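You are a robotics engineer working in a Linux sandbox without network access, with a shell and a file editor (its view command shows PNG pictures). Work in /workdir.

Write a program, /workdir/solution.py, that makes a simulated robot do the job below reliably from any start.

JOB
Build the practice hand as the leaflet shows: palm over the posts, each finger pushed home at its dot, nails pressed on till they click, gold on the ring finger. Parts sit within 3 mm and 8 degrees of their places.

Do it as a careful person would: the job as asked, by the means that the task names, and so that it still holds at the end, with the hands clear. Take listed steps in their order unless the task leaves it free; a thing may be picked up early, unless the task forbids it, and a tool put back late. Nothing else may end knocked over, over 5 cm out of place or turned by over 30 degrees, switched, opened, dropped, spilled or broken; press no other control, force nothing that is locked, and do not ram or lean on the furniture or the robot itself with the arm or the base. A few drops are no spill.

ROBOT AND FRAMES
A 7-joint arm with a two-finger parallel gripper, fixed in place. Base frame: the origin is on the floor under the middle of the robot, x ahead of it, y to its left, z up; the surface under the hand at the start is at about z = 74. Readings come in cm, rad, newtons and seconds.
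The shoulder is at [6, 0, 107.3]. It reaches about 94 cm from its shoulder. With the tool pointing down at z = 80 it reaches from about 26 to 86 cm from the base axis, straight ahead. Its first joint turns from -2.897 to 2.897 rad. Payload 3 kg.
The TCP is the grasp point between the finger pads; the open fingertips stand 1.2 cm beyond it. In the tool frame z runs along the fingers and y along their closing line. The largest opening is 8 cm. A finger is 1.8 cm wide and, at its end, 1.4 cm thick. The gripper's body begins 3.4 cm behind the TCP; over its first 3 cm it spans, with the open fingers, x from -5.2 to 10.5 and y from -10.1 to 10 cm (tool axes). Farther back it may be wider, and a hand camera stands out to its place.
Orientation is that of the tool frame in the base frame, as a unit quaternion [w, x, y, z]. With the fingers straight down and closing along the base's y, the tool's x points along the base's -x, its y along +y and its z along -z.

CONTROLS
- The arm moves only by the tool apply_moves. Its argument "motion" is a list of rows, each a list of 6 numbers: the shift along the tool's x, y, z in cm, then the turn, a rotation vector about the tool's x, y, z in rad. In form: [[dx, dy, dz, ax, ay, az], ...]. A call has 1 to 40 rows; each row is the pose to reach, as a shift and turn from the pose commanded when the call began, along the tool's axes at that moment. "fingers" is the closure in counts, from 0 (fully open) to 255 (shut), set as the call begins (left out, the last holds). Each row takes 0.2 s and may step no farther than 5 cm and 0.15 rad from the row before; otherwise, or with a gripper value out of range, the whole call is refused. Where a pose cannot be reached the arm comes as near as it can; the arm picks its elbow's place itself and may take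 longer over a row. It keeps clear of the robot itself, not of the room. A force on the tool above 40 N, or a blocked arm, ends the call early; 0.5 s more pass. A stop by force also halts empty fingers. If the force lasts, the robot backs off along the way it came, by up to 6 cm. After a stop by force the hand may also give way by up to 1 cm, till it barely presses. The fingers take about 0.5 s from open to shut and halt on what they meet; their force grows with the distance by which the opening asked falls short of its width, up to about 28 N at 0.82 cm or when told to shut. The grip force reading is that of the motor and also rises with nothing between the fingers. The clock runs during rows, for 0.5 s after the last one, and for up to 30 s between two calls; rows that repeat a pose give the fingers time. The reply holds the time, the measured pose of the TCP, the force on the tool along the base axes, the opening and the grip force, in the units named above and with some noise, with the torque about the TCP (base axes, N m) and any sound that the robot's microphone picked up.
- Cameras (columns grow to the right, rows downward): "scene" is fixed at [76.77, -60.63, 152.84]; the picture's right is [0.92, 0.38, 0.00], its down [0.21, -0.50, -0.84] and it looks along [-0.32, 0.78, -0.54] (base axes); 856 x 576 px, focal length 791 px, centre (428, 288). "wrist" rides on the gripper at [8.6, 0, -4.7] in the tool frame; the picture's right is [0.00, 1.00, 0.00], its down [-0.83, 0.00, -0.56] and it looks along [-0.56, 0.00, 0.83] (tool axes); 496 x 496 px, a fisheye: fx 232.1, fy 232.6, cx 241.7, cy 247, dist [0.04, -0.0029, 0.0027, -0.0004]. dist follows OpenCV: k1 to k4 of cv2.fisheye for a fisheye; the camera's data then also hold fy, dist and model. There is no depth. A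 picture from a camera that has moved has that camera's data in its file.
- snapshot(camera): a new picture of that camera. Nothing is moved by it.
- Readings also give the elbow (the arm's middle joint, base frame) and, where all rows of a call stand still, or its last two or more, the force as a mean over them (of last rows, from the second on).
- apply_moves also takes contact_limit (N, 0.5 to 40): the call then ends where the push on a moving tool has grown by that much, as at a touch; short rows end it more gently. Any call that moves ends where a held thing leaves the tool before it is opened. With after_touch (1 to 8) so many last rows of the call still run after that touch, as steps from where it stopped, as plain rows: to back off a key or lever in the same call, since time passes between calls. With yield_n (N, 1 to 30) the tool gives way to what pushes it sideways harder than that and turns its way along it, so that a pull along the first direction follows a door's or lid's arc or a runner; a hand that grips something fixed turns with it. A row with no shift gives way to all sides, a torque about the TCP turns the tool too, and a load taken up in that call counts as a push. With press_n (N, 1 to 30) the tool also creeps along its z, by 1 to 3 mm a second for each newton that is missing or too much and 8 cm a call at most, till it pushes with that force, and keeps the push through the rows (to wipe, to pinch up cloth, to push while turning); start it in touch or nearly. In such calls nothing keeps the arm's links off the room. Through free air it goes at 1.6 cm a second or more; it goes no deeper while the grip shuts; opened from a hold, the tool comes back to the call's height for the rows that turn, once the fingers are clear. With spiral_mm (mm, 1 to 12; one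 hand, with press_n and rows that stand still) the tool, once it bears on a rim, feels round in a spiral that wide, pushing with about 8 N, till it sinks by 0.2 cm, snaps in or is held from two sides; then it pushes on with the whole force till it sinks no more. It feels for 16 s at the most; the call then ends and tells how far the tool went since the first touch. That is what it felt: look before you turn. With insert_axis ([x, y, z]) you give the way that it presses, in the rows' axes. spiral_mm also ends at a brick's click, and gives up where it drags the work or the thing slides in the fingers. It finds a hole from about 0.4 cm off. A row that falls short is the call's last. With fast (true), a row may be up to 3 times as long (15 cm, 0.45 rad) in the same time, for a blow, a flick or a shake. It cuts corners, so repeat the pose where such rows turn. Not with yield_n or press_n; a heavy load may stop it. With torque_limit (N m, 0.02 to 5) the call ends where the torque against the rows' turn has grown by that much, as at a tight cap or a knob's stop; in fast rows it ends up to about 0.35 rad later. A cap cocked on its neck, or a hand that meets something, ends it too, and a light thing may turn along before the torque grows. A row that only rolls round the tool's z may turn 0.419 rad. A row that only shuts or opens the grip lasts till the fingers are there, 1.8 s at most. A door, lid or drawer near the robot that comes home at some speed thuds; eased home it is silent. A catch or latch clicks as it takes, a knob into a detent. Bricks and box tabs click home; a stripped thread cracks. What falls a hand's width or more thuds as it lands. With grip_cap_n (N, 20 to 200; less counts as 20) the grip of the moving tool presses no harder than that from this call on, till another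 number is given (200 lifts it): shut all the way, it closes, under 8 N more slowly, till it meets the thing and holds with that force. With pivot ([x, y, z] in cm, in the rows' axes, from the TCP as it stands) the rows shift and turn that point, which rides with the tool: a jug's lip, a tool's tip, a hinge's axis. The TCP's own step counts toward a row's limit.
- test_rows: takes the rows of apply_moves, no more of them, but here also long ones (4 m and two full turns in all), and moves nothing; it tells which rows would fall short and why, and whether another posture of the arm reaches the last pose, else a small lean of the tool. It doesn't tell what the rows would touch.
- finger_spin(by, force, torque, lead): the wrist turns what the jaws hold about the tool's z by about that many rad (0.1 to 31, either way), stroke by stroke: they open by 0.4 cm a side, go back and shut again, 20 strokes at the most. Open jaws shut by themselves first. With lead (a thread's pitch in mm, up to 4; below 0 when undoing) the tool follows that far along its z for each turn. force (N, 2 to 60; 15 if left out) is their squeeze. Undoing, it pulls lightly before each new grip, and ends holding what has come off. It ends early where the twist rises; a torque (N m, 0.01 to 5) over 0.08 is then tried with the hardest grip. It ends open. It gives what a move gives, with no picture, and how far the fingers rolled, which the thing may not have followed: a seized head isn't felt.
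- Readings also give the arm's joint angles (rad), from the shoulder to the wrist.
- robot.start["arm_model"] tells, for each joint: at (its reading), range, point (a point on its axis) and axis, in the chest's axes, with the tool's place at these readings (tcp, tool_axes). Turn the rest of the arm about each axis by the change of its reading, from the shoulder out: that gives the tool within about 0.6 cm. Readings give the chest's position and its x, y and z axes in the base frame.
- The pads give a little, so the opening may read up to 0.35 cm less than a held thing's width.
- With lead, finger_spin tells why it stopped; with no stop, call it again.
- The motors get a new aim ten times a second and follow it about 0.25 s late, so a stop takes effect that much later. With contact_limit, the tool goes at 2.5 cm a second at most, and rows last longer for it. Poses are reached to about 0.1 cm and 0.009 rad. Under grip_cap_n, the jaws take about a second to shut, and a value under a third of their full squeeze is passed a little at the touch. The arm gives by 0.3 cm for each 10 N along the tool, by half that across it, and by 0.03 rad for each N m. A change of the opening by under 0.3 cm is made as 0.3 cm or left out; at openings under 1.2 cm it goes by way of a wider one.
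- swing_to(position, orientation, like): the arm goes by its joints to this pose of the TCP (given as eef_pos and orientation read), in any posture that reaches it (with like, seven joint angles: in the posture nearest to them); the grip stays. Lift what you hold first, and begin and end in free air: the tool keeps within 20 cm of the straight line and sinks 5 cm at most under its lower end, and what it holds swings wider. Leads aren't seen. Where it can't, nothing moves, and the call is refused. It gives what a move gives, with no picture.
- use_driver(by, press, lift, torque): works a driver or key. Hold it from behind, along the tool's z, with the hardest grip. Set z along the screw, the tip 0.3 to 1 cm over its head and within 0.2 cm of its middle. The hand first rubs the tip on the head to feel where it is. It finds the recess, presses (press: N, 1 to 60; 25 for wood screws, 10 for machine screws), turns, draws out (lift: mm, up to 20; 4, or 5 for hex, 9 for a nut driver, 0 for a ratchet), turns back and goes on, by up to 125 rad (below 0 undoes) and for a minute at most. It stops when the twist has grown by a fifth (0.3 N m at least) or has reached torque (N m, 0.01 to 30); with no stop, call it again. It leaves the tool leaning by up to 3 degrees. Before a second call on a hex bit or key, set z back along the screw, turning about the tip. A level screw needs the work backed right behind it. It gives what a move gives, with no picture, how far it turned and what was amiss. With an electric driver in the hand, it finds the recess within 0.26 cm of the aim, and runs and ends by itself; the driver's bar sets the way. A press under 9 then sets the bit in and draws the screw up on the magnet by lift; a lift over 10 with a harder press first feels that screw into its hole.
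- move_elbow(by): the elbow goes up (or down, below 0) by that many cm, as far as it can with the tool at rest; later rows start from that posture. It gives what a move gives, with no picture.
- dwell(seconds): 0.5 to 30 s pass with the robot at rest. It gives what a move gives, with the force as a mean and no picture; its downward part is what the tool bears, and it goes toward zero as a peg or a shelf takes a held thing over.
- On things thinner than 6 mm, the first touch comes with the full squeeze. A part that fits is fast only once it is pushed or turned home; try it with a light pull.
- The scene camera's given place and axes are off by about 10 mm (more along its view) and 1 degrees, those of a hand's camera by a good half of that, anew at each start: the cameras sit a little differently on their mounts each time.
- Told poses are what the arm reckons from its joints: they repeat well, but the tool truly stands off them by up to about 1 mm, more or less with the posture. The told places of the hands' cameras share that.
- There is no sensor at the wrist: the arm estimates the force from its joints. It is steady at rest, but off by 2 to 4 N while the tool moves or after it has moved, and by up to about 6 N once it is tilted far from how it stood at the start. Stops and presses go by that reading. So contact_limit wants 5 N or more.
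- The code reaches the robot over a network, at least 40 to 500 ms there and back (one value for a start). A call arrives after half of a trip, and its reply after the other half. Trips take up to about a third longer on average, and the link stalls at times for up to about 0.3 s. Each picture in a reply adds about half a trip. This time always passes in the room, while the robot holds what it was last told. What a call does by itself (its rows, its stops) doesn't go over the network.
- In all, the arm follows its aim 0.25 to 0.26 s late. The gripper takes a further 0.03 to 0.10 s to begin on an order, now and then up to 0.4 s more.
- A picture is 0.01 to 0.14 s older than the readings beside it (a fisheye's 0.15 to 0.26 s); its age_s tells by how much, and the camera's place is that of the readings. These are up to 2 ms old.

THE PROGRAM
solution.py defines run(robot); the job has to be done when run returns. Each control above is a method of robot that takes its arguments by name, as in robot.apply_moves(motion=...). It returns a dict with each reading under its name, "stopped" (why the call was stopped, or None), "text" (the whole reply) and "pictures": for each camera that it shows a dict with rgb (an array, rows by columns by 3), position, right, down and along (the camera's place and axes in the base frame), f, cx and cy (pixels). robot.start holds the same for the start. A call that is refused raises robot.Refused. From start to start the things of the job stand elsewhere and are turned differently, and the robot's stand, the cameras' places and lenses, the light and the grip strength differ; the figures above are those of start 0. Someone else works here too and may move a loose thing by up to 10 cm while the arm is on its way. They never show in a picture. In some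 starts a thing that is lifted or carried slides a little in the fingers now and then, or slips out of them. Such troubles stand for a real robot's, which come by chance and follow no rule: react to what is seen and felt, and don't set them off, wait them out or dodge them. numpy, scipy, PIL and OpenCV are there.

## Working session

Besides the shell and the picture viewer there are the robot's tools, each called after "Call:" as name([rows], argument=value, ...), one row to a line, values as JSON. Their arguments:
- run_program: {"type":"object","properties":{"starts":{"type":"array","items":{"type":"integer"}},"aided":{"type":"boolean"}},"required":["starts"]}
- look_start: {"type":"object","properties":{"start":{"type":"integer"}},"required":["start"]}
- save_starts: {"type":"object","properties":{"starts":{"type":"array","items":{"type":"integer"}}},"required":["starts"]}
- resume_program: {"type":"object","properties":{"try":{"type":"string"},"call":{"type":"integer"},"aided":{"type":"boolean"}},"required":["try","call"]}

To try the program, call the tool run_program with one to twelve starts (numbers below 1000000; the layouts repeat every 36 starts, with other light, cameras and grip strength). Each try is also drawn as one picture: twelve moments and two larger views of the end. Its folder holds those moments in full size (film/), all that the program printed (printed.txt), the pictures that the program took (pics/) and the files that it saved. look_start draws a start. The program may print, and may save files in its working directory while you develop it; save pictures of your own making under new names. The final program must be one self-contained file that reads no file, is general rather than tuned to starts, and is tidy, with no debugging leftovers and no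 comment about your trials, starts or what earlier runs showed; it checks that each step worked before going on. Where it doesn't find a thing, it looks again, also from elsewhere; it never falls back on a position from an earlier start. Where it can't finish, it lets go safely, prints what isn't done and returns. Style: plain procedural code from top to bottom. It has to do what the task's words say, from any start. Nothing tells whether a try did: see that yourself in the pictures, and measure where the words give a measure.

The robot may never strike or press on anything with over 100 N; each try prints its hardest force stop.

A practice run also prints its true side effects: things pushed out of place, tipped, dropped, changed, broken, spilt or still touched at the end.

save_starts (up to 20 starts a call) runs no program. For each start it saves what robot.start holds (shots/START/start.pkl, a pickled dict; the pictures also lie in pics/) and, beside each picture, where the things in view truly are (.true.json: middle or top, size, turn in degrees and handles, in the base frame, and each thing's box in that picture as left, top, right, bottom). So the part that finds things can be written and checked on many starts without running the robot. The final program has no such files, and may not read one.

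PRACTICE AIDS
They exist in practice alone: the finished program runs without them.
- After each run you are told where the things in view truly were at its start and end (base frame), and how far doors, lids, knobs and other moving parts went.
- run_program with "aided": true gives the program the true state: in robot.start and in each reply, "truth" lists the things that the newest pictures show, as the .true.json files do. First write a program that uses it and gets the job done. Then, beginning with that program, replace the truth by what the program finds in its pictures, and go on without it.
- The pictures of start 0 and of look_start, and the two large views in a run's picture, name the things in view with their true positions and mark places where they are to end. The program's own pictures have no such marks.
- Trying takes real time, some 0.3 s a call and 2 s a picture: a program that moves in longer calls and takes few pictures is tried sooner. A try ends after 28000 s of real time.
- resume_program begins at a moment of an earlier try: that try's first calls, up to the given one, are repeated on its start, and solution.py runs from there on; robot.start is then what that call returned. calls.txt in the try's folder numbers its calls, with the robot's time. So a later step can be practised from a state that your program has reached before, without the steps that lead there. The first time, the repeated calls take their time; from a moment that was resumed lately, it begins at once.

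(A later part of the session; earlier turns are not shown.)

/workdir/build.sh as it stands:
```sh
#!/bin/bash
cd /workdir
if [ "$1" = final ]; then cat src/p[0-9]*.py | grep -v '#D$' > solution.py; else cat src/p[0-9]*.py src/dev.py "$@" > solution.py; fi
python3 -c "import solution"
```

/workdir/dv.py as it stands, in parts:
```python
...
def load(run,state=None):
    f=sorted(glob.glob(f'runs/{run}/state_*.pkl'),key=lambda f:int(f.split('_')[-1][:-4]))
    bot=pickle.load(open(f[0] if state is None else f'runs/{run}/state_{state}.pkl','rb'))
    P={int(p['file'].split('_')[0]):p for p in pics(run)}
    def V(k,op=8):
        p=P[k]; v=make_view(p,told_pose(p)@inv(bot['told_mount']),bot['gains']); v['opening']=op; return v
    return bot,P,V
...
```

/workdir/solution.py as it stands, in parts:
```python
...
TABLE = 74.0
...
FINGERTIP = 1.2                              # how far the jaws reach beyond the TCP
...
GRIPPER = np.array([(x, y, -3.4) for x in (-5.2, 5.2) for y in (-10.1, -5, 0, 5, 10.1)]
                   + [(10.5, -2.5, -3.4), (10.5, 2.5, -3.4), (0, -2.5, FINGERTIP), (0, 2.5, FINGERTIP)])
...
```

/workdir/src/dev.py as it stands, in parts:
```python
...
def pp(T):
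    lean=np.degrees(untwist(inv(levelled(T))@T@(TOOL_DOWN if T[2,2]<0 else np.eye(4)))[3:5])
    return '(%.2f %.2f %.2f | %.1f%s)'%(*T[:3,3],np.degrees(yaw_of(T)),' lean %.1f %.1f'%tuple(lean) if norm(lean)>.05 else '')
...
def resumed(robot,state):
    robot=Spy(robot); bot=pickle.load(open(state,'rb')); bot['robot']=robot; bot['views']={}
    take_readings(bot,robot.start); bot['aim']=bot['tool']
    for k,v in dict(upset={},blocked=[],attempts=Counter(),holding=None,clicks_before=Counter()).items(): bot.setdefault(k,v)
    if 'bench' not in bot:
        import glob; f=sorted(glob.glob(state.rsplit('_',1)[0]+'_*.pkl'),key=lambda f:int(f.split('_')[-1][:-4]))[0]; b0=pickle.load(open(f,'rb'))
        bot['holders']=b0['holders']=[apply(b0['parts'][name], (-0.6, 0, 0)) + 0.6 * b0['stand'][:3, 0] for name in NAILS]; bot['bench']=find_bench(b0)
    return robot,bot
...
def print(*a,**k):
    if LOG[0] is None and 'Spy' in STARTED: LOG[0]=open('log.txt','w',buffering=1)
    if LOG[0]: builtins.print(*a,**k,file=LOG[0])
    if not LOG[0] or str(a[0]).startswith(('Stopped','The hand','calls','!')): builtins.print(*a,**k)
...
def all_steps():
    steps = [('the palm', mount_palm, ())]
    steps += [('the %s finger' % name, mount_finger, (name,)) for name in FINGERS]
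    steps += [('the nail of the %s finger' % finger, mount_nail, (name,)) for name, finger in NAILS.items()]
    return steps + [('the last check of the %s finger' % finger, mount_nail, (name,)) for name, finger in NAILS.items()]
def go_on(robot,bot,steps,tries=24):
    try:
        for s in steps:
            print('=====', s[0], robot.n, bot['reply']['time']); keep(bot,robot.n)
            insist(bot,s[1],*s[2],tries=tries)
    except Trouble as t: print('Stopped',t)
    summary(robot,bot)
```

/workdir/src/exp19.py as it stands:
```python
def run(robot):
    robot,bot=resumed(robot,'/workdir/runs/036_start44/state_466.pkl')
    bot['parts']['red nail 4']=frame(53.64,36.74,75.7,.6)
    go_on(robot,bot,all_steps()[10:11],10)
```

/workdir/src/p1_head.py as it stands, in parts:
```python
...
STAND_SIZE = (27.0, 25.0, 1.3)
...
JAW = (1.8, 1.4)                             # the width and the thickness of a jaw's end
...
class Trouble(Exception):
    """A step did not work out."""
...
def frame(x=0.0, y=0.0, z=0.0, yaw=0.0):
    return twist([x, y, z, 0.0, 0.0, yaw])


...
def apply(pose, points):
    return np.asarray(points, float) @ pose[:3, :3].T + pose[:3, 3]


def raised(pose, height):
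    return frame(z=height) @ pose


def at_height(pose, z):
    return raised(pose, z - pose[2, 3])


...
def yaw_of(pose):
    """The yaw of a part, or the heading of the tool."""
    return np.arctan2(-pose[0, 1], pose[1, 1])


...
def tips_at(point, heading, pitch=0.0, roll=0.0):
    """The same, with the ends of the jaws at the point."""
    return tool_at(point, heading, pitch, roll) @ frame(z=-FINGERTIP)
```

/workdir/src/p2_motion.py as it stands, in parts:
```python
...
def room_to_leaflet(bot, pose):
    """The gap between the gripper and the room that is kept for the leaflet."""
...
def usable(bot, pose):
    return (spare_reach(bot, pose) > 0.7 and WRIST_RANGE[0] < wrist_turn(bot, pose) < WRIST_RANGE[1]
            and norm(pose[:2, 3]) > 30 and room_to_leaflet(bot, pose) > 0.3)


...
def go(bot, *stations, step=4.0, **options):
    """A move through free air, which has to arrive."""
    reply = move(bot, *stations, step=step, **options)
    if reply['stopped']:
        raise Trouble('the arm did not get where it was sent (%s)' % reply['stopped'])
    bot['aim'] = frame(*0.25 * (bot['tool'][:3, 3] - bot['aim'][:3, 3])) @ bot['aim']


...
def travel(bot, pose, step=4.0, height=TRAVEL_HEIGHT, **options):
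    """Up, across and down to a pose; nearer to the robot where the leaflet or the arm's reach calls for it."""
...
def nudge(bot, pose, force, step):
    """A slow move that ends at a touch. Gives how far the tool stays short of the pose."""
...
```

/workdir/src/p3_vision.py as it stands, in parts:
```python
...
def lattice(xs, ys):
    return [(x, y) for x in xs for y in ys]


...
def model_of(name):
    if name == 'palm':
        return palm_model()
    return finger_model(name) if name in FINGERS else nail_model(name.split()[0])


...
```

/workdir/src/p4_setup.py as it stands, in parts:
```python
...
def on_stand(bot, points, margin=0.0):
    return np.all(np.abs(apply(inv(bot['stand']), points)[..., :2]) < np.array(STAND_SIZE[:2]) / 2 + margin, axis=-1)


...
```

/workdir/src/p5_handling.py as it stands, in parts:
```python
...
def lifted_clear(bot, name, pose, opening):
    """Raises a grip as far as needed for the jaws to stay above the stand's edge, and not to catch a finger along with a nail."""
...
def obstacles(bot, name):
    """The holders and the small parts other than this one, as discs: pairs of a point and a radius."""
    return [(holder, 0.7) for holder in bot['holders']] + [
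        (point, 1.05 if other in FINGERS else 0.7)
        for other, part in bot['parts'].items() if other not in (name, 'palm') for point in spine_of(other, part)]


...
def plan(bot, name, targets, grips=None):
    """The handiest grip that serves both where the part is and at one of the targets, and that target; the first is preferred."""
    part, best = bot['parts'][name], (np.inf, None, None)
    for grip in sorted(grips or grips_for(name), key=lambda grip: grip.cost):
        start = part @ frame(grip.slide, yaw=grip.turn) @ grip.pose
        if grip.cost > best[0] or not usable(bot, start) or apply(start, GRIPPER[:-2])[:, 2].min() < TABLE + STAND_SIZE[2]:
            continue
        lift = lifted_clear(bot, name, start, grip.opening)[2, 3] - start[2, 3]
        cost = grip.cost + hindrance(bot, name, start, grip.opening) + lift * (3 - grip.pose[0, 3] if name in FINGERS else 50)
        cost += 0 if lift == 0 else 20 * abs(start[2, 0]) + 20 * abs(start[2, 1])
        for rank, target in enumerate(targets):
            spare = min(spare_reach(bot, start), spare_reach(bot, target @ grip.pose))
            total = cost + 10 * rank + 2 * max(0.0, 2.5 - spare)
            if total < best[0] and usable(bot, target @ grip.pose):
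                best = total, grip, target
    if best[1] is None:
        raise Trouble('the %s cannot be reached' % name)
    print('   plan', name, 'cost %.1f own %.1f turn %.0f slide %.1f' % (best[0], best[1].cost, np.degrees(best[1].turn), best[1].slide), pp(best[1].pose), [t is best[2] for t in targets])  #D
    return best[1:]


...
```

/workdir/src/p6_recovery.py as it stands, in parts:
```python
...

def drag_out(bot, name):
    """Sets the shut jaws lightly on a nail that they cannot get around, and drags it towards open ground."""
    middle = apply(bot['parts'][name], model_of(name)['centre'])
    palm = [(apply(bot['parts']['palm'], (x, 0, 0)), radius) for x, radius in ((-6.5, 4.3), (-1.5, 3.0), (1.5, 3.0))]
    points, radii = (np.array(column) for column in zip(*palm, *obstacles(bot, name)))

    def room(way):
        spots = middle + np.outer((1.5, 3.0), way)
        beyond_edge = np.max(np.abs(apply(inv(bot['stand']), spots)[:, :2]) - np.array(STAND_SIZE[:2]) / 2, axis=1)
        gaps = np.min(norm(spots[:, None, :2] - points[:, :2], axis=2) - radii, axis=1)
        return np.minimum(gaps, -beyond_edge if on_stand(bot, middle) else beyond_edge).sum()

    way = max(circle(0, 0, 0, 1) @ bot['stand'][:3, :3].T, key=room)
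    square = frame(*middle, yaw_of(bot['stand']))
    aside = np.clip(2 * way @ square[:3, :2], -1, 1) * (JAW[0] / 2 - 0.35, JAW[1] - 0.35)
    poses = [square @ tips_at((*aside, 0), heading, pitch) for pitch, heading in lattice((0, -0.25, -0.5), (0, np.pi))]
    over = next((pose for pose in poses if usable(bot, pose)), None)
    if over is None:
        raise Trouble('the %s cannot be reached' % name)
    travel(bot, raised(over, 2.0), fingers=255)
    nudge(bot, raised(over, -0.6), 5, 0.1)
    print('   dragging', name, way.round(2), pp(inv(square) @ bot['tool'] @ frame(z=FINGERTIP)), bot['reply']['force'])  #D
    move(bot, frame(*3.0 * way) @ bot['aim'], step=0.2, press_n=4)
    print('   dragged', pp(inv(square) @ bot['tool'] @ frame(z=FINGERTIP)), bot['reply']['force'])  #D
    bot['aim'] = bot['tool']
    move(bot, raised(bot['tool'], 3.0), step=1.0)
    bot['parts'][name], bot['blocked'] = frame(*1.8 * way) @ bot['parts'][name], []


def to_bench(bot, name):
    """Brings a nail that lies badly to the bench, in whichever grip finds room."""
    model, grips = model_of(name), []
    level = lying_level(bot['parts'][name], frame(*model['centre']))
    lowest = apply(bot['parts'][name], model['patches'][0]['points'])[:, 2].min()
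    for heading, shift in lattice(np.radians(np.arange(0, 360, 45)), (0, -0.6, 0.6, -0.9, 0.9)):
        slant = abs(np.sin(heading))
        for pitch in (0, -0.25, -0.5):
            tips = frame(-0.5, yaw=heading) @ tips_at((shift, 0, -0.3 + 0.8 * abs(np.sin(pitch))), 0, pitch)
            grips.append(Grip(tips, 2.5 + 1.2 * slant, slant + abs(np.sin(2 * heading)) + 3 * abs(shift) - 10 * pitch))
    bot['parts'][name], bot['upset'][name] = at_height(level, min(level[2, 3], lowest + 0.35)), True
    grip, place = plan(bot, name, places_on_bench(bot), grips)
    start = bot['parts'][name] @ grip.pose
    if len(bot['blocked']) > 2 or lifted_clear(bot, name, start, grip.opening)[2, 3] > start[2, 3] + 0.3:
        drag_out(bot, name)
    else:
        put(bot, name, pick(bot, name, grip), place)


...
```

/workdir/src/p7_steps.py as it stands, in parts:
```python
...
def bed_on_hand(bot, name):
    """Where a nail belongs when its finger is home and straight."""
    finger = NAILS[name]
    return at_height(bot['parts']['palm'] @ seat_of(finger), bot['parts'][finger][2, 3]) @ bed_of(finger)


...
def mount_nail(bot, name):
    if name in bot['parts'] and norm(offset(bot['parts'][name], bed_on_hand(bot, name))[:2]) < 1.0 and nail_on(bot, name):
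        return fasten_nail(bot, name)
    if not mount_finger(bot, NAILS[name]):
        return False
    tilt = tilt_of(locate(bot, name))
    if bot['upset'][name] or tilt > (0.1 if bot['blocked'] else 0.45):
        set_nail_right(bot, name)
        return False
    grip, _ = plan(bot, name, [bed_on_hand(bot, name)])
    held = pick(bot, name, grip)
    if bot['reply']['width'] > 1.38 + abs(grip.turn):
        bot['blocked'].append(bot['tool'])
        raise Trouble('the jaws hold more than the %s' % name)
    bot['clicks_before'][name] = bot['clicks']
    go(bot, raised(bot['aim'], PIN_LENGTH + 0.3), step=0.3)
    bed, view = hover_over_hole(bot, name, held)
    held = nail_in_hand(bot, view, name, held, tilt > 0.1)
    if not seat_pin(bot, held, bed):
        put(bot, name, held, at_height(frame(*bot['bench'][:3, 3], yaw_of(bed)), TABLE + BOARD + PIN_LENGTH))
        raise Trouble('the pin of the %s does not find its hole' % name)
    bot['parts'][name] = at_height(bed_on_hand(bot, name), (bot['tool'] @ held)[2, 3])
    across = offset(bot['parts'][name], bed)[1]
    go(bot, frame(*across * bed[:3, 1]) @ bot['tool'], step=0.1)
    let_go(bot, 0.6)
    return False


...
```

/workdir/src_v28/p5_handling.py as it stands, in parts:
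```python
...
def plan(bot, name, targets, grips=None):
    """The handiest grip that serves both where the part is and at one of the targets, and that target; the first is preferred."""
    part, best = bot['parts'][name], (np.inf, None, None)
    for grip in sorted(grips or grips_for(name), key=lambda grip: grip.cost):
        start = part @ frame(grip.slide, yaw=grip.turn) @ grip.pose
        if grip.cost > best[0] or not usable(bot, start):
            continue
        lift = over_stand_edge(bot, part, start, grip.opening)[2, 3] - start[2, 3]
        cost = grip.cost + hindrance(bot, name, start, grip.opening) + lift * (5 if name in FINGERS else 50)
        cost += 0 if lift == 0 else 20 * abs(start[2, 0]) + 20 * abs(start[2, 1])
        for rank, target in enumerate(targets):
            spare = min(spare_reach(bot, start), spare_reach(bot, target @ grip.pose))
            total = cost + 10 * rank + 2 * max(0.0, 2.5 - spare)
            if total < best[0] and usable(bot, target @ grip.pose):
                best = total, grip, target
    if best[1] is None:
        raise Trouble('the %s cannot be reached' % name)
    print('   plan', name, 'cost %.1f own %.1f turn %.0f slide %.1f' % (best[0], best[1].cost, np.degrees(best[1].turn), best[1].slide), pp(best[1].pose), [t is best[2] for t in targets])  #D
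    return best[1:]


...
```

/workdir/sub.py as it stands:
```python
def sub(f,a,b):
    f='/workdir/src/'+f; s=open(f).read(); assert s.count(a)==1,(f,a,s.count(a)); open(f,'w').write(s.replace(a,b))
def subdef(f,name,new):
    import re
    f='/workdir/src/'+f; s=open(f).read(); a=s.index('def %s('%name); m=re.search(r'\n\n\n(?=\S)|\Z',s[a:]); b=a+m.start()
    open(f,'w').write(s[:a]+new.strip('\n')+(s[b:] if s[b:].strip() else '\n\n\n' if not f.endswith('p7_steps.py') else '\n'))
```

View /workdir/tmp/a.png

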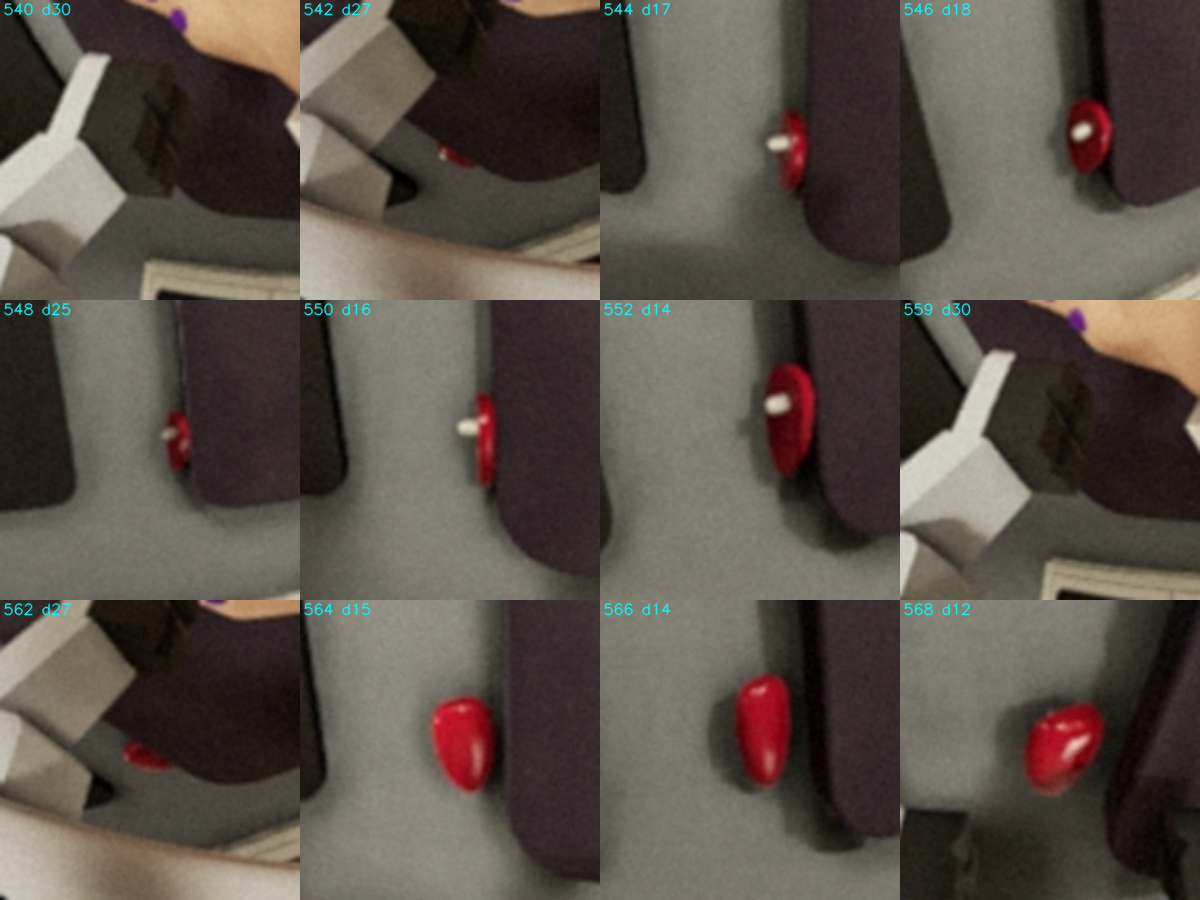

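```bash
cd /workdir && cat > tmp/e.py <<'E'
from sub import *
subdef('p6_recovery.py','drag_out','''
def room_at(bot, name, points):
    """How far points are from the known things around a nail, and from the stand's edge on the nail's side of it."""
    palm = [(apply(bot['parts']['palm'], (x, 0, 0)), radius) for x, radius in ((-6.5, 4.3), (-1.5, 3.0), (1.5, 3.0))]
    centres, radii = (np.array(column) for column in zip(*palm, *obstacles(bot, name)))
    gaps = np.min(norm(points[:, None, :2] - centres[:, :2], axis=2) - radii, axis=1)
    outside = np.max(np.abs(apply(inv(bot['stand']), points)[:, :2]) - np.array(STAND_SIZE[:2]) / 2, axis=1)
    return np.minimum(gaps, -outside if on_stand(bot, bot['parts'][name][:3, 3]) else outside)


def sweep_out(bot, name):
    """Pushes a nail that the open jaws cannot get around with the shut ones, along a free lane to more open ground."""
    middle = apply(bot['parts'][name], model_of(name)['centre'])
    best = (-np.inf, None, None)
    for angle, aside in lattice(np.radians(range(0, 360, 15)), (0, -0.4, 0.4, -0.8, 0.8, -1.1, 1.1)):
        lane = frame(*middle - (0, 0, 0.45), yaw_of(bot['stand']) + angle) @ frame(0, aside)
        width = room_at(bot, name, apply(lane, [(x, y, 0) for x, y in lattice(np.arange(-3.5, 4), (-JAW[1], 0, JAW[1]))])).min()
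        goal = room_at(bot, name, apply(lane, [(4.5, -aside, 0)]))[0]
        for heading, pitch in lattice((0, np.pi), (0, -0.25, -0.5)):
            start, end = (lane @ tips_at((x, 0, JAW[0] / 2 * abs(np.sin(pitch))), heading, pitch) for x in (-2.6, 2.6))
            merit = 10 * min(width, 0.25) + min(goal, 3.0) - np.cos(angle) - abs(aside) + 2 * pitch
            if merit > best[0] and usable(bot, start) and usable(bot, end):
                best = merit, start, end
    merit, start, end = best
    if start is None:
        raise Trouble('the %s cannot be reached' % name)
    travel(bot, raised(start, 2.5), fingers=255)
    short = nudge(bot, start, 5, 0.15)
    print('   sweeping', name, round(merit, 1), round(short, 2), pp(inv(bot['stand']) @ start), pp(inv(bot['stand']) @ end))  #D
    if short > 0.1:
        go(bot, raised(start, short + 0.2), step=0.2)
    nudge(bot, at_height(end, bot['aim'][2, 3]), 6, 0.25)
    shift = bot['tool'][:2, 3] - start[:2, 3]
    go(bot, frame(*-0.1 * shift) @ raised(bot['tool'], 3.0), step=1.0)
    bot['parts'][name], bot['blocked'] = frame(*0.7 * shift) @ bot['parts'][name], []


def hemmed_in(bot, name, grip):
    """Whether the jaws would have to stay too high to get a nail in this grip."""
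    start = bot['parts'][name] @ frame(yaw=grip.turn) @ grip.pose
    return lifted_clear(bot, name, start, grip.opening)[2, 3] > start[2, 3] + 0.3
''')
sub('p6_recovery.py','''    start = bot['parts'][name] @ grip.pose
    if len(bot['blocked']) > 2 or lifted_clear(bot, name, start, grip.opening)[2, 3] > start[2, 3] + 0.3:
        drag_out(bot, name)''','''    if len(bot['blocked']) > 2 or hemmed_in(bot, name, grip):
        sweep_out(bot, name)''')
sub('p7_steps.py','''    grip, _ = plan(bot, name, [bed_on_hand(bot, name)])
''','''    grip, _ = plan(bot, name, [bed_on_hand(bot, name)])
    if hemmed_in(bot, name, grip):
        to_bench(bot, name)
        return False
''')
E
PYTHONPATH=. python3 tmp/e.py;  ./build.sh src/exp19.py
```

```text
(no output)
```

Call:
resume_program(try="036_start44", call=483)

```text
start 44: the program ran to its end; ended at 1147 s after 98 calls; force stops 0; side effects: none; picture: runs/041_start44/film.png
truly, at the start (base frame, cm): practice stand middle [40.8, 45.5, 76.2], turned -45.0 degrees; practice palm middle [60.6, 29.7, 75.9], turned -44.0 degrees; practice ring finger middle [11.8, 73.6, 75.4], turned -12.0 degrees; practice thumb middle [16.2, 72.4, 75.4], turned -19.0 degrees; practice middle finger middle [20.3, 71.3, 75.4], turned -15.0 degrees; practice little finger middle [24.2, 70.2, 75.4], turned -10.0 degrees; practice index finger middle [35.0, 62.4, 74.8], turned 127.0 degrees; practice nail middle [62.2, 17.3, 76.0], turned -44.0 degrees; practice nail middle [64.8, 19.8, 76.0], turned -44.0 degrees; practice nail middle [67.3, 22.4, 76.0], turned -44.0 degrees; practice nail middle [69.8, 25.0, 76.0], turned -44.0 degrees; practice nail middle [72.3, 27.5, 76.0], turned -44.0 degrees; palm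 board middle [62.5, 27.8, 75.0], turned -44.0 degrees
truly, at the end (base frame, cm): practice stand middle [40.8, 45.6, 76.2], turned -45.0 degrees; practice palm middle [43.3, 48.0, 76.7], turned -45.0 degrees; practice ring finger middle [34.2, 43.2, 76.1], turned -52.0 degrees; practice thumb middle [45.4, 41.2, 76.1], turned 14.0 degrees; practice middle finger middle [36.2, 40.3, 76.1], turned -36.0 degrees; practice little finger middle [33.7, 46.4, 76.1], turned -65.0 degrees; practice index finger middle [39.3, 39.3, 76.1], turned -22.0 degrees; practice nail middle [46.0, 38.9, 76.6], turned 17.0 degrees; practice nail middle [38.1, 36.3, 76.6], turned -23.0 degrees; practice nail middle [33.9, 37.3, 76.6], turned -38.0 degrees; practice nail middle [31.5, 41.1, 76.6], turned -53.0 degrees; practice nail middle [57.3, 43.6, 74.7], turned -82.0 degrees; palm board middle [62.5, 27.9, 75.0], turned -44.0 degrees; practice hand leaflet middle [61.6, 65.0, 87.3], turned -39.0 degrees
Stopped the red nail 4 cannot be reached
calls 98 pics 44 sim 1147.0 real 236
```

```bash
cd /workdir && grep -v "elbow\|hand 0\|finger little" runs/041_start44/log.txt | cut -c1-190 | head -24
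```

```text
===== the nail of the little finger 0 949.5
   inspect red nail 4 [0. 0.] (53.64 36.74 75.70 | 34.4)
   rolled red nail 4 [0. 0.] (53.64 36.74 75.70 | 34.4)
   search red nail 4 0.42 (57.58 43.51 75.70 | 27.8)
   search red nail 4 0.73 (57.44 43.20 75.70 | 42.3)
   inspect red nail 4 [0.24 0.54] (57.09 43.66 75.70 | 32.7)
   loose fit 0.59 (56.77 43.02 75.31 | -126.6 lean 34.8 -14.5)
   rolled red nail 4 [0.75 0.97] (57.37 44.14 74.62 | 40.0)
   rolled fit 0.74 (56.68 43.47 74.67 | -169.4 lean -63.0 -27.9)
   inspected red nail 4 UPSET (56.79 43.33 74.41 | -140.5) 
   plan red nail 4 cost 64.0 own 1.8 turn 0 slide 0.0 (0.10 -0.00 0.90 | 180.0) [True, False, False]
Trying again: the red nail 4 cannot be reached
   inspect red nail 4 [0.27 0.69] (56.94 42.90 74.41 | -117.9)
   loose fit 0.54 (56.73 42.95 75.40 | -127.0 lean 36.1 -13.7)
   rolled red nail 4 [0.83 0.96] (57.42 44.08 74.62 | 37.5)
   rolled fit 0.74 (56.81 43.26 74.92 | 11.7 lean 61.7 27.9)
   inspected red nail 4 UPSET (56.66 43.38 74.51 | -140.0) 
   plan red nail 4 cost 59.0 own 1.8 turn 0 slide 0.0 (0.10 -0.00 0.90 | 180.0) [True, False, False]
Trying again: the red nail 4 cannot be reached
   inspect red nail 4 [0.27 0.66] (56.92 42.99 74.51 | -125.4)
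   loose fit 0.56 (56.77 42.99 75.32 | -125.3 lean 38.6 -14.6)
   rolled red nail 4 [0.81 0.96] (57.42 44.09 74.61 | 38.4)
   rolled fit 0.76 (56.83 43.27 74.89 | 11.9 lean 60.8 28.1)
   inspected red nail 4 UPSET (56.68 43.38 74.47 | -139.9) 
```

```bash
cd /workdir && cat > tmp/e.py <<'E'
from sub import *
sub('p6_recovery.py',"lattice((0, np.pi), (0, -0.25, -0.5)):\n            start, end","lattice((0, np.pi), (0, 0.27, -0.25, -0.5)):\n            start, end")
sub('p6_recovery.py',"- abs(aside) + 2 * pitch","- abs(aside) - 2 * abs(pitch)")
sub('p6_recovery.py',"for x in (-2.6, 2.6))","for x in (-2.5, 2.6))")
sub('p2_motion.py',"            and norm(pose[:2, 3]) > 30 and room_to_leaflet(bot, pose) > 0.3)","            and norm(pose[:2, 3]) > 30 and room_to_leaflet(bot, pose) > 0.3\n            and apply(pose, GRIPPER[:-2])[:, 2].min() > TABLE + STAND_SIZE[2])")
sub('p5_handling.py',"if grip.cost > best[0] or not usable(bot, start) or apply(start, GRIPPER[:-2])[:, 2].min() < TABLE + STAND_SIZE[2]:","if grip.cost > best[0] or not usable(bot, start):")
E
PYTHONPATH=. python3 tmp/e.py;  ./build.sh src/exp19.py; cat > t31.py <<'E'
from dv import *
import solution as S
bot,P,V=load('036_start44',466)
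bot['parts']['red nail 4']=frame(56.66,43.38,74.5,np.radians(-140))
def tr(bot,pose,**k): print(pp(inv(bot['stand'])@pose@frame(z=FINGERTIP))); raise SystemExit
S.travel=tr
print(apply(inv(bot['stand'])@bot['parts']['red nail 4'],(-.6,0,.2)))
sweep_out(bot,'red nail 4')
E
time python3 t31.py
```

```text
[ 10.092 -12.836  -0.6  ]
(12.59 -13.94 1.69 | -0.0 lean 0.0 -15.5)
real	0m2.575s
user	0m2.518s
sys	0m0.120s
```

Call:
resume_program(try="036_start44", call=483)

```text
start 44: the program ran to its end; ended at 1231 s after 129 calls; force stops 0; side effects: none; picture: runs/042_start44/film.png
truly, at the start (base frame, cm): practice stand middle [40.8, 45.5, 76.2], turned -45.0 degrees; practice palm middle [60.6, 29.7, 75.9], turned -44.0 degrees; practice ring finger middle [11.8, 73.6, 75.4], turned -12.0 degrees; practice thumb middle [16.2, 72.4, 75.4], turned -19.0 degrees; practice middle finger middle [20.3, 71.3, 75.4], turned -15.0 degrees; practice little finger middle [24.2, 70.2, 75.4], turned -10.0 degrees; practice index finger middle [35.0, 62.4, 74.8], turned 127.0 degrees; practice nail middle [62.2, 17.3, 76.0], turned -44.0 degrees; practice nail middle [64.8, 19.8, 76.0], turned -44.0 degrees; practice nail middle [67.3, 22.4, 76.0], turned -44.0 degrees; practice nail middle [69.8, 25.0, 76.0], turned -44.0 degrees; practice nail middle [72.3, 27.5, 76.0], turned -44.0 degrees; palm board middle [62.5, 27.8, 75.0], turned -44.0 degrees
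truly, at the end (base frame, cm): practice stand middle [40.7, 45.7, 76.2], turned -44.0 degrees; practice palm middle [43.2, 48.1, 76.7], turned -45.0 degrees; practice ring finger middle [34.2, 43.2, 76.1], turned -52.0 degrees; practice thumb middle [45.3, 41.3, 76.1], turned 15.0 degrees; practice middle finger middle [36.1, 40.4, 76.1], turned -36.0 degrees; practice little finger middle [33.6, 46.6, 76.1], turned -68.0 degrees; practice index finger middle [39.2, 39.3, 76.1], turned -21.0 degrees; practice nail middle [46.0, 39.0, 76.6], turned 18.0 degrees; practice nail middle [38.0, 36.3, 76.6], turned -23.0 degrees; practice nail middle [33.9, 37.3, 76.6], turned -38.0 degrees; practice nail middle [31.4, 41.1, 76.6], turned -52.0 degrees; practice nail middle [31.1, 45.6, 76.6], turned -68.0 degrees; practice hand leaflet middle [61.6, 65.0, 87.3], turned -39.0 degrees; finger board middle [20.2, 71.3, 74.3], turned -15.0 degrees; palm board middle [62.7, 27.6, 75.0], turned -44.0 degrees
calls 129 pics 30 sim None real 524
```

```bash
cd /workdir && grep -v "elbow\|hand 0\|finger little" runs/042_start44/log.txt | cut -c1-190 | head -150
```

```text
===== the nail of the little finger 0 949.5
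   inspect red nail 4 [0. 0.] (53.64 36.74 75.70 | 34.4)
   rolled red nail 4 [0. 0.] (53.64 36.74 75.70 | 34.4)
   search red nail 4 0.42 (57.54 43.49 75.70 | 28.5)
   search red nail 4 0.74 (56.74 42.46 75.70 | -135.9)
   inspect red nail 4 [0.3  0.54] (57.19 43.73 75.70 | 33.2)
   loose fit 0.6 (56.77 43.03 75.30 | -127.4 lean 33.8 -13.8)
   rolled red nail 4 [0.77 0.97] (57.37 44.16 74.54 | 40.6)
   rolled fit 0.75 (56.80 43.20 75.04 | 9.0 lean 62.3 30.3)
   inspected red nail 4 UPSET (56.65 43.32 74.62 | -139.7) 
   plan red nail 4 cost 51.5 own 0.0 turn 0 slide 0.0 (-0.50 0.00 0.90 | 180.0) [True, False, False]
   sweeping red nail 4 0.4 0.0 (12.22 -13.97 0.47 | -0.0 lean 0.0 -15.5) (7.12 -13.97 0.47 | -0.0 lean 0.0 -15.5)
   inspect red nail 4 [0.84 0.87] (54.46 40.68 74.62 | -127.4)
   loose fit 1.0 (54.64 40.68 74.33 | -133.6 lean -6.6 -7.0)
   pin shows 0.73
   inspected red nail 4 UPSET (54.67 40.68 74.26 | -132.8) 
   plan red nail 4 cost 69.7 own 0.0 turn 0 slide 0.0 (-0.50 0.00 0.90 | 180.0) [True, False, False]
      #30 {'contact_limit': 5} [57.58, 42.11, 75.22] F [0.2, 0.3, 2.1] w 0.0 row 18: changed by as much as was asked; 
   sweeping red nail 4 3.1 0.01 (9.28 -14.33 -0.09 | -0.0) (4.18 -14.33 -0.09 | -0.0)
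   inspect red nail 4 [0.85 0.91] (51.24 37.28 74.26 | -128.6)
   loose fit 1.0 (51.24 37.29 74.36 | -133.9 lean -7.0 -7.2)
   pin shows 0.78
   inspected red nail 4 UPSET (51.28 37.29 74.29 | -133.0) 
   plan red nail 4 cost 2.8 own 2.8 turn 0 slide 0.0 (-0.50 0.60 0.90 | 90.0) [True, False, False]
   gripped red nail 4 2.58 (-0.01 0.01 -0.04 | 0.1 lean 0.1 0.2)
   set down red nail 4 (-0.04 0.04 -0.20 | -0.1 lean 0.1 0.2)
   inspect red nail 4 [0.9  0.92] (60.53 25.13 75.05 | -43.8)
   loose fit 1.0 (60.59 25.06 74.97 | -43.7 lean 4.4 -6.1)
   pin shows 0.78
   inspected red nail 4 UPSET (60.56 25.06 74.90 | -44.2) 
   pinch 1.37 1.41 0.6
   pinch 1.36 1.41 0.2
   pinch 1.35 1.37 2.2
   trail -1.3 1.37 2.4 [-1.3, 0.6, 3.5]
   trail -0.5 1.37 1.8 [-0.4, 1.0, 3.3]
   trail 0.2 1.37 1.8 [-0.7, 0.3, 2.4]
   trail 0.9 1.37 1.8 [0.0, 0.7, 2.6]
   trail 1.6 1.37 2.2 [-0.4, 1.2, 2.4]
   trail 2.0 1.29 27.6 [-0.8, 0.0, 3.2]
   inspect red nail 4 [0.85 0.89] (58.56 27.01 75.10 | 132.6)
   loose fit 0.97 (58.61 26.95 75.14 | 132.6 lean -3.7 -12.3)
   pin shows -0.0
   inspected red nail 4  (58.60 26.95 75.10 | 133.6 lean -0.2 -14.0) 
   plan red nail 4 cost 0.0 own 0.0 turn 0 slide 0.0 (-0.20 0.00 1.03 | -0.0) [True]
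   confirm red nail 4 0.77 (0.11 -0.03 -0.00 | 1.2)
   gripped red nail 4 1.22 (-0.02 0.01 -0.00 | -0.0 lean 0.1 -0.1)
   hole 1.0 (-0.00 0.01 0.00 | 0.0)
   in hand red nail 4 -0.04 0
      sink [-0.02 -0.03  0.27]
      sink [-0.03 -0.03  0.18]
      sink [0.09 0.05 0.08]
      sink [-0.03 -0.04 -0.03]
      feel [-0.03 -0.02  0.51] [-0.1  0.2  0.3] [0. 0.]
      feel [-0.05 -0.02  0.37] [-0.3  0.3  0.3] [0. 0.]
      feel [-0.04 -0.03  0.28] [-0.1  0.5  0. ] [0. 0.]
      feel [-0.05 -0.01  0.26] [-0.2  0.6  2.5] [0. 0.]
      feel [-0.04 -0.01  0.26] [-0.5  0.7  2.8] [0. 0.]
      feel [-0.01  0.03  0.2 ] [-0.6  0.4  4.9] [0. 0.]
   pin 0 0 (0.01 0.04 0.20 | 0.3 lean 0.1 -0.0)
   nail on red nail 4 0.87 1.0 (-0.07 0.03 0.26 | -0.5)
   pin shows -0.0
      feel [-0.02 -0.01  2.09] [0.  0.4 0. ] [0. 0.]
      feel [-0.02 -0.01  1.92] [ 0.   0.7 -0.1] [0. 0.]
      feel [-0.02 -0.01  1.83] [ 0.5  0.6 -0.1] [0. 0.]
      feel [-0.02 -0.02  1.75] [0.2 0.4 0.1] [0. 0.]
      feel [-0.03  0.02  1.66] [0.  0.1 2.8] [0. 0.]
      feel [-0.01  0.03  1.62] [ 0.  -0.2  3.5] [0. 0.]
      feel [-0.02  0.05  1.55] [-0.3 -0.6  4.6] [0. 0.]
      feel [-0.03  0.04  1.5 ] [0.1 0.6 6.4] [ 0.01 -0.04]
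      feel [-0.01  0.01  1.5 ] [-0.7  0.8  7.1] [ 0.03 -0.06]
      feel [-0.01  0.03  1.47] [ 0.  -0.3  9.6] [ 0.03 -0.05]
      feel [-0.01  0.07  1.45] [-0.2 -0.5 11.3] [ 0.03 -0.08]
      #123 {} [31.53, 45.75, 78.19] F [-1.8, -1.4, 19.1] w 0.0 None snap
      feel [-0.01  0.04  1.5 ] [-3.5 -1.8 17.4] [ 0.04 -0.13]
   nail on red nail 4 0.84 1.0 (-0.04 0.02 0.12 | -0.4)
   pin shows -0.0
calls 129 pics 30 sim None real 524
```

```bash
cd /workdir && cp -r src src_v42 && cat > src/exp20.py <<'E'
def run(robot):
    robot,bot=resumed(robot,'/workdir/runs/036_start62/state_434.pkl')
    bot['parts']['gold nail']=bed_on_hand(bot,'gold nail'); bot['clicks_before']['gold nail']=bot['clicks']
    go_on(robot,bot,all_steps()[9:11],14)
E
./build.sh src/exp20.py
```

```text
(no output)
```

Call:
resume_program(try="036_start62", call=460)

```text
start 62: the program ran to its end; ended at 1368 s after 195 calls; force stops 0; side effects: none; picture: runs/043_start62/film.png
truly, at the start (base frame, cm): practice stand middle [47.9, 39.4, 76.2], turned -40.0 degrees; practice palm middle [67.6, 26.7, 75.9], turned 149.0 degrees; practice ring finger middle [19.3, 68.6, 75.4], turned -60.0 degrees; practice thumb middle [21.4, 64.5, 75.4], turned -67.0 degrees; practice middle finger middle [23.3, 60.8, 75.4], turned -63.0 degrees; practice little finger middle [25.2, 57.1, 75.4], turned -58.0 degrees; practice index finger middle [30.1, 50.9, 75.3], turned -80.0 degrees; practice nail middle [68.9, 13.3, 76.0], turned -47.0 degrees; practice nail middle [71.5, 15.8, 76.0], turned -47.0 degrees; practice nail middle [74.2, 18.2, 76.0], turned -47.0 degrees; practice nail middle [76.8, 20.7, 76.0], turned -47.0 degrees; practice nail middle [79.5, 23.1, 76.0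], turned -47.0 degrees; palm board middle [69.7, 23.9, 75.0], turned -47.0 degrees
truly, at the end (base frame, cm): practice stand middle [42.1, 36.5, 76.2], turned -39.0 degrees; practice palm middle [44.5, 39.1, 76.6], turned -37.0 degrees; practice ring finger middle [36.2, 33.1, 76.1], turned -45.0 degrees; practice thumb middle [47.4, 32.5, 76.1], turned 19.0 degrees; practice middle finger middle [38.4, 30.4, 76.1], turned -30.0 degrees; practice little finger middle [35.1, 36.4, 76.1], turned -63.0 degrees; practice index finger middle [41.4, 29.9, 76.1], turned -19.0 degrees; practice nail middle [48.2, 30.3, 76.6], turned 18.0 degrees; practice nail middle [40.3, 26.9, 76.6], turned -20.0 degrees; practice nail middle [36.5, 27.1, 76.6], turned -29.0 degrees; practice nail middle [33.3, 33.5, 75.7], turned 147.0 degrees; practice nail middle [79.4, 23.1, 76.0], turned -47.0 degrees; finger board middle [23.4, 60.5, 74.3], turned -63.0 degrees; palm board middle [69.7, 23.9, 75.0], turned -47.0 degrees; practice hand leaflet middle [68.0, 59.5, 87.3], turned -40.0 degrees
Stopped the jaws met something on the way down to the ring
calls 195 pics 58 sim 1367.4 real 889
```

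```bash
cd /workdir && grep -v "elbow\|      feel\|      sink" runs/043_start62/log.txt | cut -c1-190 | head -150; grep "stand\|posts\|hand 0" runs/036_start62/log.txt | awk 'NR<8 || NR%8==0' | cut -c1-120
```

```text
===== the nail of the ring finger 0 909.0
   hand 0.67 0.98 (46.19 43.67 75.29 | 50.9) 
   nail on gold nail 0.39 0.25 (0.34 0.33 0.29 | -7.4)
   hand 0.7 0.88 (46.20 43.69 75.31 | 50.9) 
   finger ring 0.96 0.97 (-0.01 -0.02 0.08 | 1.1)
   inspect gold nail [0.43 0.22] (31.80 31.26 76.53 | -148.5)
   rolled gold nail [0.98 0.51] (32.97 31.98 76.60 | 54.5)
   rolled fit 0.81 (32.72 31.79 76.74 | 145.7 lean 33.9 -81.0)
   inspected gold nail UPSET (32.98 31.86 76.11 | 62.9) 
   plan gold nail cost 4.4 own 4.4 turn 0 slide 0.0 (-1.14 0.64 0.90 | 135.0) [True, False, False]
   gripped gold nail 0.3 (-0.02 -0.05 0.01 | -0.0 lean 0.2 0.1)
Trying again: the jaws did not get the gold nail
   hand 0.61 0.98 (46.26 43.63 75.28 | 52.9) 
   nail on gold nail 0.48 0.96 (1.38 1.42 -0.90 | -2.7)
   pin shows 0.76
   hand 0.64 0.88 (46.24 43.64 75.32 | 53.0) 
   finger ring 0.84 1.0 (-0.17 0.03 0.08 | 4.7)
   confirm ring 1.0 (-0.10 -0.02 0.00 | -0.1)
      #30 {'contact_limit': 8} [34.34, 30.52, 77.99] F [0.7, 1.0, -1.5] w 2.25 row 4: changed by as much as was asked;  
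      #31 {'contact_limit': 8} [34.34, 30.43, 77.84] F [1.6, 1.8, 1.9] w 2.25 row 3: changed by as much as was asked;  
      #32 {'contact_limit': 8} [34.33, 30.42, 77.78] F [-2.2, -4.1, 9.1] w 2.25 row 2: changed by as much as was asked;  
Trying again: the jaws met something on the way down to the ring
   hand 0.68 0.92 (46.27 43.63 75.27 | 52.9) 
   finger ring 0.86 0.98 (-0.18 0.03 0.08 | 4.8)
   confirm ring 0.96 (-0.10 -0.01 0.00 | -0.2)
      #41 {'contact_limit': 8} [34.34, 30.48, 77.84] F [-0.9, 2.1, 0.3] w 2.34 row 5: changed by as much as was asked;  
      #42 {'contact_limit': 8} [34.34, 30.45, 77.79] F [-1.4, -1.6, 1.3] w 2.31 row 2: changed by as much as was asked;  
Trying again: the jaws met something on the way down to the ring
   hand 0.67 0.92 (46.27 43.64 75.26 | 52.9) 
   finger ring 0.87 0.98 (-0.19 0.03 0.07 | 4.8)
   confirm ring 1.0 (-0.06 -0.01 0.00 | -0.0)
      #51 {'contact_limit': 8} [34.37, 30.53, 77.76] F [-0.1, 2.3, 1.9] w 2.25 row 5: changed by as much as was asked;  
      #52 {'contact_limit': 8} [34.39, 30.49, 77.72] F [0.9, 0.1, -0.2] w 2.25 row 3: changed by as much as was asked;  
Trying again: the jaws met something on the way down to the ring
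   hand 0.71 0.93 (46.26 43.64 75.28 | 52.9) 
   finger ring 0.88 0.97 (-0.18 0.03 0.08 | 4.8)
   confirm ring 1.0 (-0.11 -0.01 0.00 | -0.1)
      #61 {'contact_limit': 8} [34.3, 30.46, 77.67] F [1.6, 0.5, 0.7] w 2.25 row 6: changed by as much as was asked;  
      #62 {'contact_limit': 8} [34.3, 30.46, 77.61] F [1.3, 0.8, 0.7] w 2.25 row 2: changed by as much as was asked;  
Trying again: the jaws met something on the way down to the ring
   hand 0.67 0.92 (46.26 43.64 75.29 | 52.9) 
   finger ring 0.88 0.98 (-0.17 0.03 0.07 | 4.8)
   confirm ring 1.0 (-0.09 -0.02 0.00 | -0.1)
      #71 {'contact_limit': 8} [34.35, 30.51, 76.87] F [-0.2, 0.8, -1.1] w 2.28 row 7: changed by as much as was asked;  
   gripped ring 1.44 (-0.01 0.02 -0.11 | 0.1 lean -0.4 0.1)
      #73 {'contact_limit': 6} [34.11, 31.0, 76.9] F [-0.6, -2.0, 1.4] w 1.44 row 8: changed by as much as was asked;  
   pushed ring 0.06 (0.05 -0.01 0.05 | 0.0 lean 0.2 -0.1) [-0.6, -2.0, 1.4]
   hand 0.64 0.9 (46.26 43.68 75.28 | 52.9) 
   finger ring 0.89 0.97 (0.02 -0.05 0.07 | -0.7)
   inspect gold nail [0.87 0.87] (33.32 33.87 76.11 | 55.1)
   loose fit 1.0 (33.55 33.93 75.69 | 57.2 lean 0.7 -6.6)
   pin shows 0.64
   inspected gold nail UPSET (33.54 33.91 75.62 | 57.1) 
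   plan gold nail cost 60.6 own 3.5 turn 0 slide 0.0 (-0.08 0.42 0.90 | 45.0) [True, False, False]
      #85 {'contact_limit': 5} [35.76, 33.37, 78.02] F [1.1, -0.5, 1.5] w 0.0 row 10: changed by as much as was asked; 
      #86 {'contact_limit': 5} [35.75, 33.37, 78.03] F [1.0, 0.0, 1.2] w 0.0 row 2: changed by as much as was asked;  
   sweeping gold nail -3.9 1.46 (-6.44 2.87 1.27 | 120.0) (-8.99 7.29 1.27 | 120.0)
   hand 0.67 0.9 (46.25 43.66 75.29 | 52.9) 
   finger ring 0.9 0.95 (0.04 -0.06 0.07 | -0.7)
   inspect gold nail [0.84 0.9 ] (33.48 33.91 75.62 | 53.2)
   loose fit 0.92 (33.52 33.94 75.76 | 56.6 lean -3.3 -7.1)
   pin shows 0.63
   inspected gold nail UPSET (33.50 33.93 75.68 | 57.0) 
   plan gold nail cost 58.1 own 3.5 turn 0 slide 0.0 (-0.08 0.42 0.90 | 45.0) [True, False, False]
      #99 {'contact_limit': 5} [35.63, 33.06, 78.04] F [0.8, 2.2, 0.5] w 0.0 row 10: changed by as much as was asked; 
      #100 {'contact_limit': 5} [35.61, 33.01, 78.01] F [1.4, 1.7, 0.4] w 0.0 row 3: changed by as much as was asked;  
   sweeping gold nail -3.8 1.38 (-6.80 2.71 1.33 | 120.0) (-9.35 7.13 1.33 | 120.0)
   hand 0.68 0.91 (46.26 43.68 75.27 | 52.9) 
   finger ring 0.9 1.0 (0.01 -0.05 0.07 | -0.6)
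   inspect gold nail [0.81 0.9 ] (33.41 33.91 75.68 | 53.5)
   loose fit 0.94 (33.52 33.94 75.71 | 57.3 lean -3.1 -8.4)
   pin shows 0.7
   inspected gold nail UPSET (33.50 33.93 75.62 | 57.7) 
   plan gold nail cost 60.0 own 3.5 turn 0 slide 0.0 (-0.08 0.42 0.90 | 45.0) [True, False, False]
      #113 {'contact_limit': 5} [35.59, 32.99, 78.05] F [1.3, 1.0, 0.2] w 0.0 row 9: changed by as much as was asked;  
      #114 {'contact_limit': 5} [35.58, 33.0, 78.04] F [0.7, 1.9, -1.9] w 0.0 row 3: changed by as much as was asked;  
   sweeping gold nail -4.0 1.47 (-6.80 2.71 1.27 | 120.0) (-9.35 7.13 1.27 | 120.0)
   hand 0.6 0.91 (46.29 43.66 75.24 | 52.9) 
   finger ring 0.9 1.0 (-0.00 -0.04 0.07 | -0.5)
   inspect gold nail [0.88 0.9 ] (33.49 33.89 75.62 | 53.3)
   loose fit 0.97 (33.54 33.93 75.74 | 56.7 lean -2.7 -7.6)
   pin shows 0.74
   inspected gold nail UPSET (33.52 33.91 75.66 | 57.1) 
   plan gold nail cost 56.6 own 3.5 turn 0 slide 0.0 (-0.08 0.42 0.90 | 45.0) [True, False, False]
      #127 {'contact_limit': 5} [35.66, 32.98, 78.01] F [-0.8, 1.8, -1.0] w 0.0 row 11: changed by as much as was asked; 
      #128 {'contact_limit': 5} [35.65, 32.97, 77.98] F [-1.6, 0.8, 2.2] w 0.0 row 3: changed by as much as was asked;  
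   sweeping gold nail -3.9 1.37 (-6.80 2.69 1.31 | 120.0) (-9.35 7.10 1.31 | 120.0)
   hand 0.62 0.9 (46.29 43.64 75.26 | 52.9) 
   finger ring 0.9 1.0 (0.01 -0.04 0.08 | -0.4)
   inspect gold nail [0.71 0.9 ] (33.50 33.89 75.66 | 51.7)
   loose fit 0.97 (33.54 33.93 75.75 | 56.7 lean -3.6 -7.7)
   pin shows 0.55
   inspected gold nail UPSET (33.51 33.92 75.67 | 57.2) 
   plan gold nail cost 57.4 own 3.5 turn 0 slide 0.0 (-0.08 0.42 0.90 | 45.0) [True, False, False]
      #141 {'contact_limit': 5} [35.64, 33.01, 78.03] F [2.2, 0.1, 1.6] w 0.0 row 10: changed by as much as was asked; 
      #142 {'contact_limit': 5} [35.61, 32.99, 77.99] F [1.1, -0.1, 2.4] w 0.0 row 3: changed by as much as was asked;  
   sweeping gold nail -3.7 1.37 (-6.79 2.69 1.32 | 120.0) (-9.34 7.11 1.32 | 120.0)
   hand 0.59 0.91 (46.28 43.66 75.26 | 52.9) 
   finger ring 0.91 1.0 (0.01 -0.04 0.08 | -0.5)
   inspect gold nail [0.46 0.78] (32.68 33.09 75.67 | -138.2)
   loose fit 0.98 (33.56 33.94 75.71 | 56.4 lean -1.5 -6.7)
   pin shows 0.51
   inspected gold nail UPSET (33.54 33.93 75.64 | 56.5) 
   plan gold nail cost 59.0 own 3.5 turn 0 slide 0.0 (-0.08 0.42 0.90 | 45.0) [True, False, False]
      #156 {'contact_limit': 5} [34.63, 35.73, 78.03] F [-1.5, 2.0, 2.6] w 0.0 row 9: changed by as much as was asked;  
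      #157 {'contact_limit': 5} [34.63, 35.77, 77.98] F [3.1, -0.1, 3.6] w 0.0 row 4: changed by as much as was asked;  
   sweeping gold nail -4.0 1.39 (-5.32 5.26 1.29 | 165.0) (-10.25 6.58 1.29 | 165.0)
   hand 0.67 0.9 (46.28 43.64 75.25 | 52.9) 
   finger ring 0.93 0.97 (0.01 -0.05 0.08 | -0.6)
   inspect gold nail [0.33 0.9 ] (33.46 33.98 75.64 | 57.6)
   loose fit 0.94 (33.53 33.90 75.71 | 57.5 lean -4.4 -5.8)
   pin shows 0.36
   inspected gold nail  (33.52 33.88 75.80 | 58.3 lean -0.2 -14.0) 
   plan gold nail cost 50.5 own 1.5 turn 0 slide 0.0 (-0.15 0.00 1.14 | -0.0 lean 0.0 15.0) [True]
   plan gold nail cost 59.6 own 3.5 turn 0 slide 0.0 (-0.08 0.42 0.90 | 45.0) [True, False, False]
      #171 {'contact_limit': 5} [35.77, 33.32, 78.05] F [0.3, 2.2, 0.9] w 0.0 row 9: changed by as much as was asked;  
      #172 {'contact_limit': 5} [35.74, 33.31, 78.04] F [1.8, 3.4, -0.7] w 0.0 row 3: changed by as much as was asked;  
   sweeping gold nail -3.8 1.47 (-6.51 2.85 1.27 | 120.0) (-9.06 7.27 1.27 | 120.0)
      #174 {'contact_limit': 6} [30.67, 34.11, 78.25] F [-0.1, 0.7, 2.9] w 0.0 row 22: changed by as much as was asked; 
   hand 0.65 0.9 (46.30 43.67 75.23 | 52.8) 
   finger ring 0.94 1.0 (-0.01 -0.04 0.07 | -0.3)
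   inspect gold nail [0.1 0.7] (32.05 33.04 75.62 | -160.9)
   rolled gold nail [0.   0.73] (32.18 34.70 73.12 | 66.1)
   search gold nail 0.85 (33.57 33.93 75.70 | 54.9)
   inspect gold nail [0.85 0.92] (33.54 33.93 75.70 | 53.4)
   loose fit 1.0 (33.57 33.93 75.75 | 56.6 lean 0.0 -6.8)
   pin shows 0.78
   inspected gold nail UPSET (33.56 33.91 75.68 | 56.6) 
   plan gold nail cost 55.3 own 3.5 turn 0 slide 0.0 (-0.08 0.42 0.90 | 45.0) [True, False, False]
      #191 {'contact_limit': 5} [35.7, 33.01, 78.05] F [-0.3, 1.1, 1.4] w 0.0 row 10: changed by as much as was asked; 
      #192 {'contact_limit': 5} [35.68, 33.0, 78.06] F [-1.4, 1.3, 0.7] w 0.0 row 2: changed by as much as was asked;  
   sweeping gold nail -4.1 1.43 (-6.77 2.66 1.33 | 120.0) (-9.32 7.08 1.33 | 120.0)
Stopped the jaws met something on the way down to the ring
calls 195 pics 58 sim 1367.4 real 889
stand 0.75 (47.57 39.97 75.30 | 48.0) 
stand 0.74 (47.64 39.97 75.30 | 48.7) 
   stand by palm 0.0 (0.00 -0.00 0.00 | -0.0)
posts 0.0 0.0 (52.10 46.83 75.30 | 48.7) 
stand 0.84 (41.95 36.29 75.30 | 50.2) 
stand 0.86 (41.93 36.26 75.30 | 50.3) 
posts 0.55 0.85 (46.21 43.53 75.30 | 51.0) 
   stand by palm 0.74 (0.01 0.15 0.00 | -0.4)
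   hand 0.97 0.91 (46.25 43.58 75.30 | 51.2) 
   hand 0.92 0.97 (46.20 43.59 75.31 | 51.2) 
```

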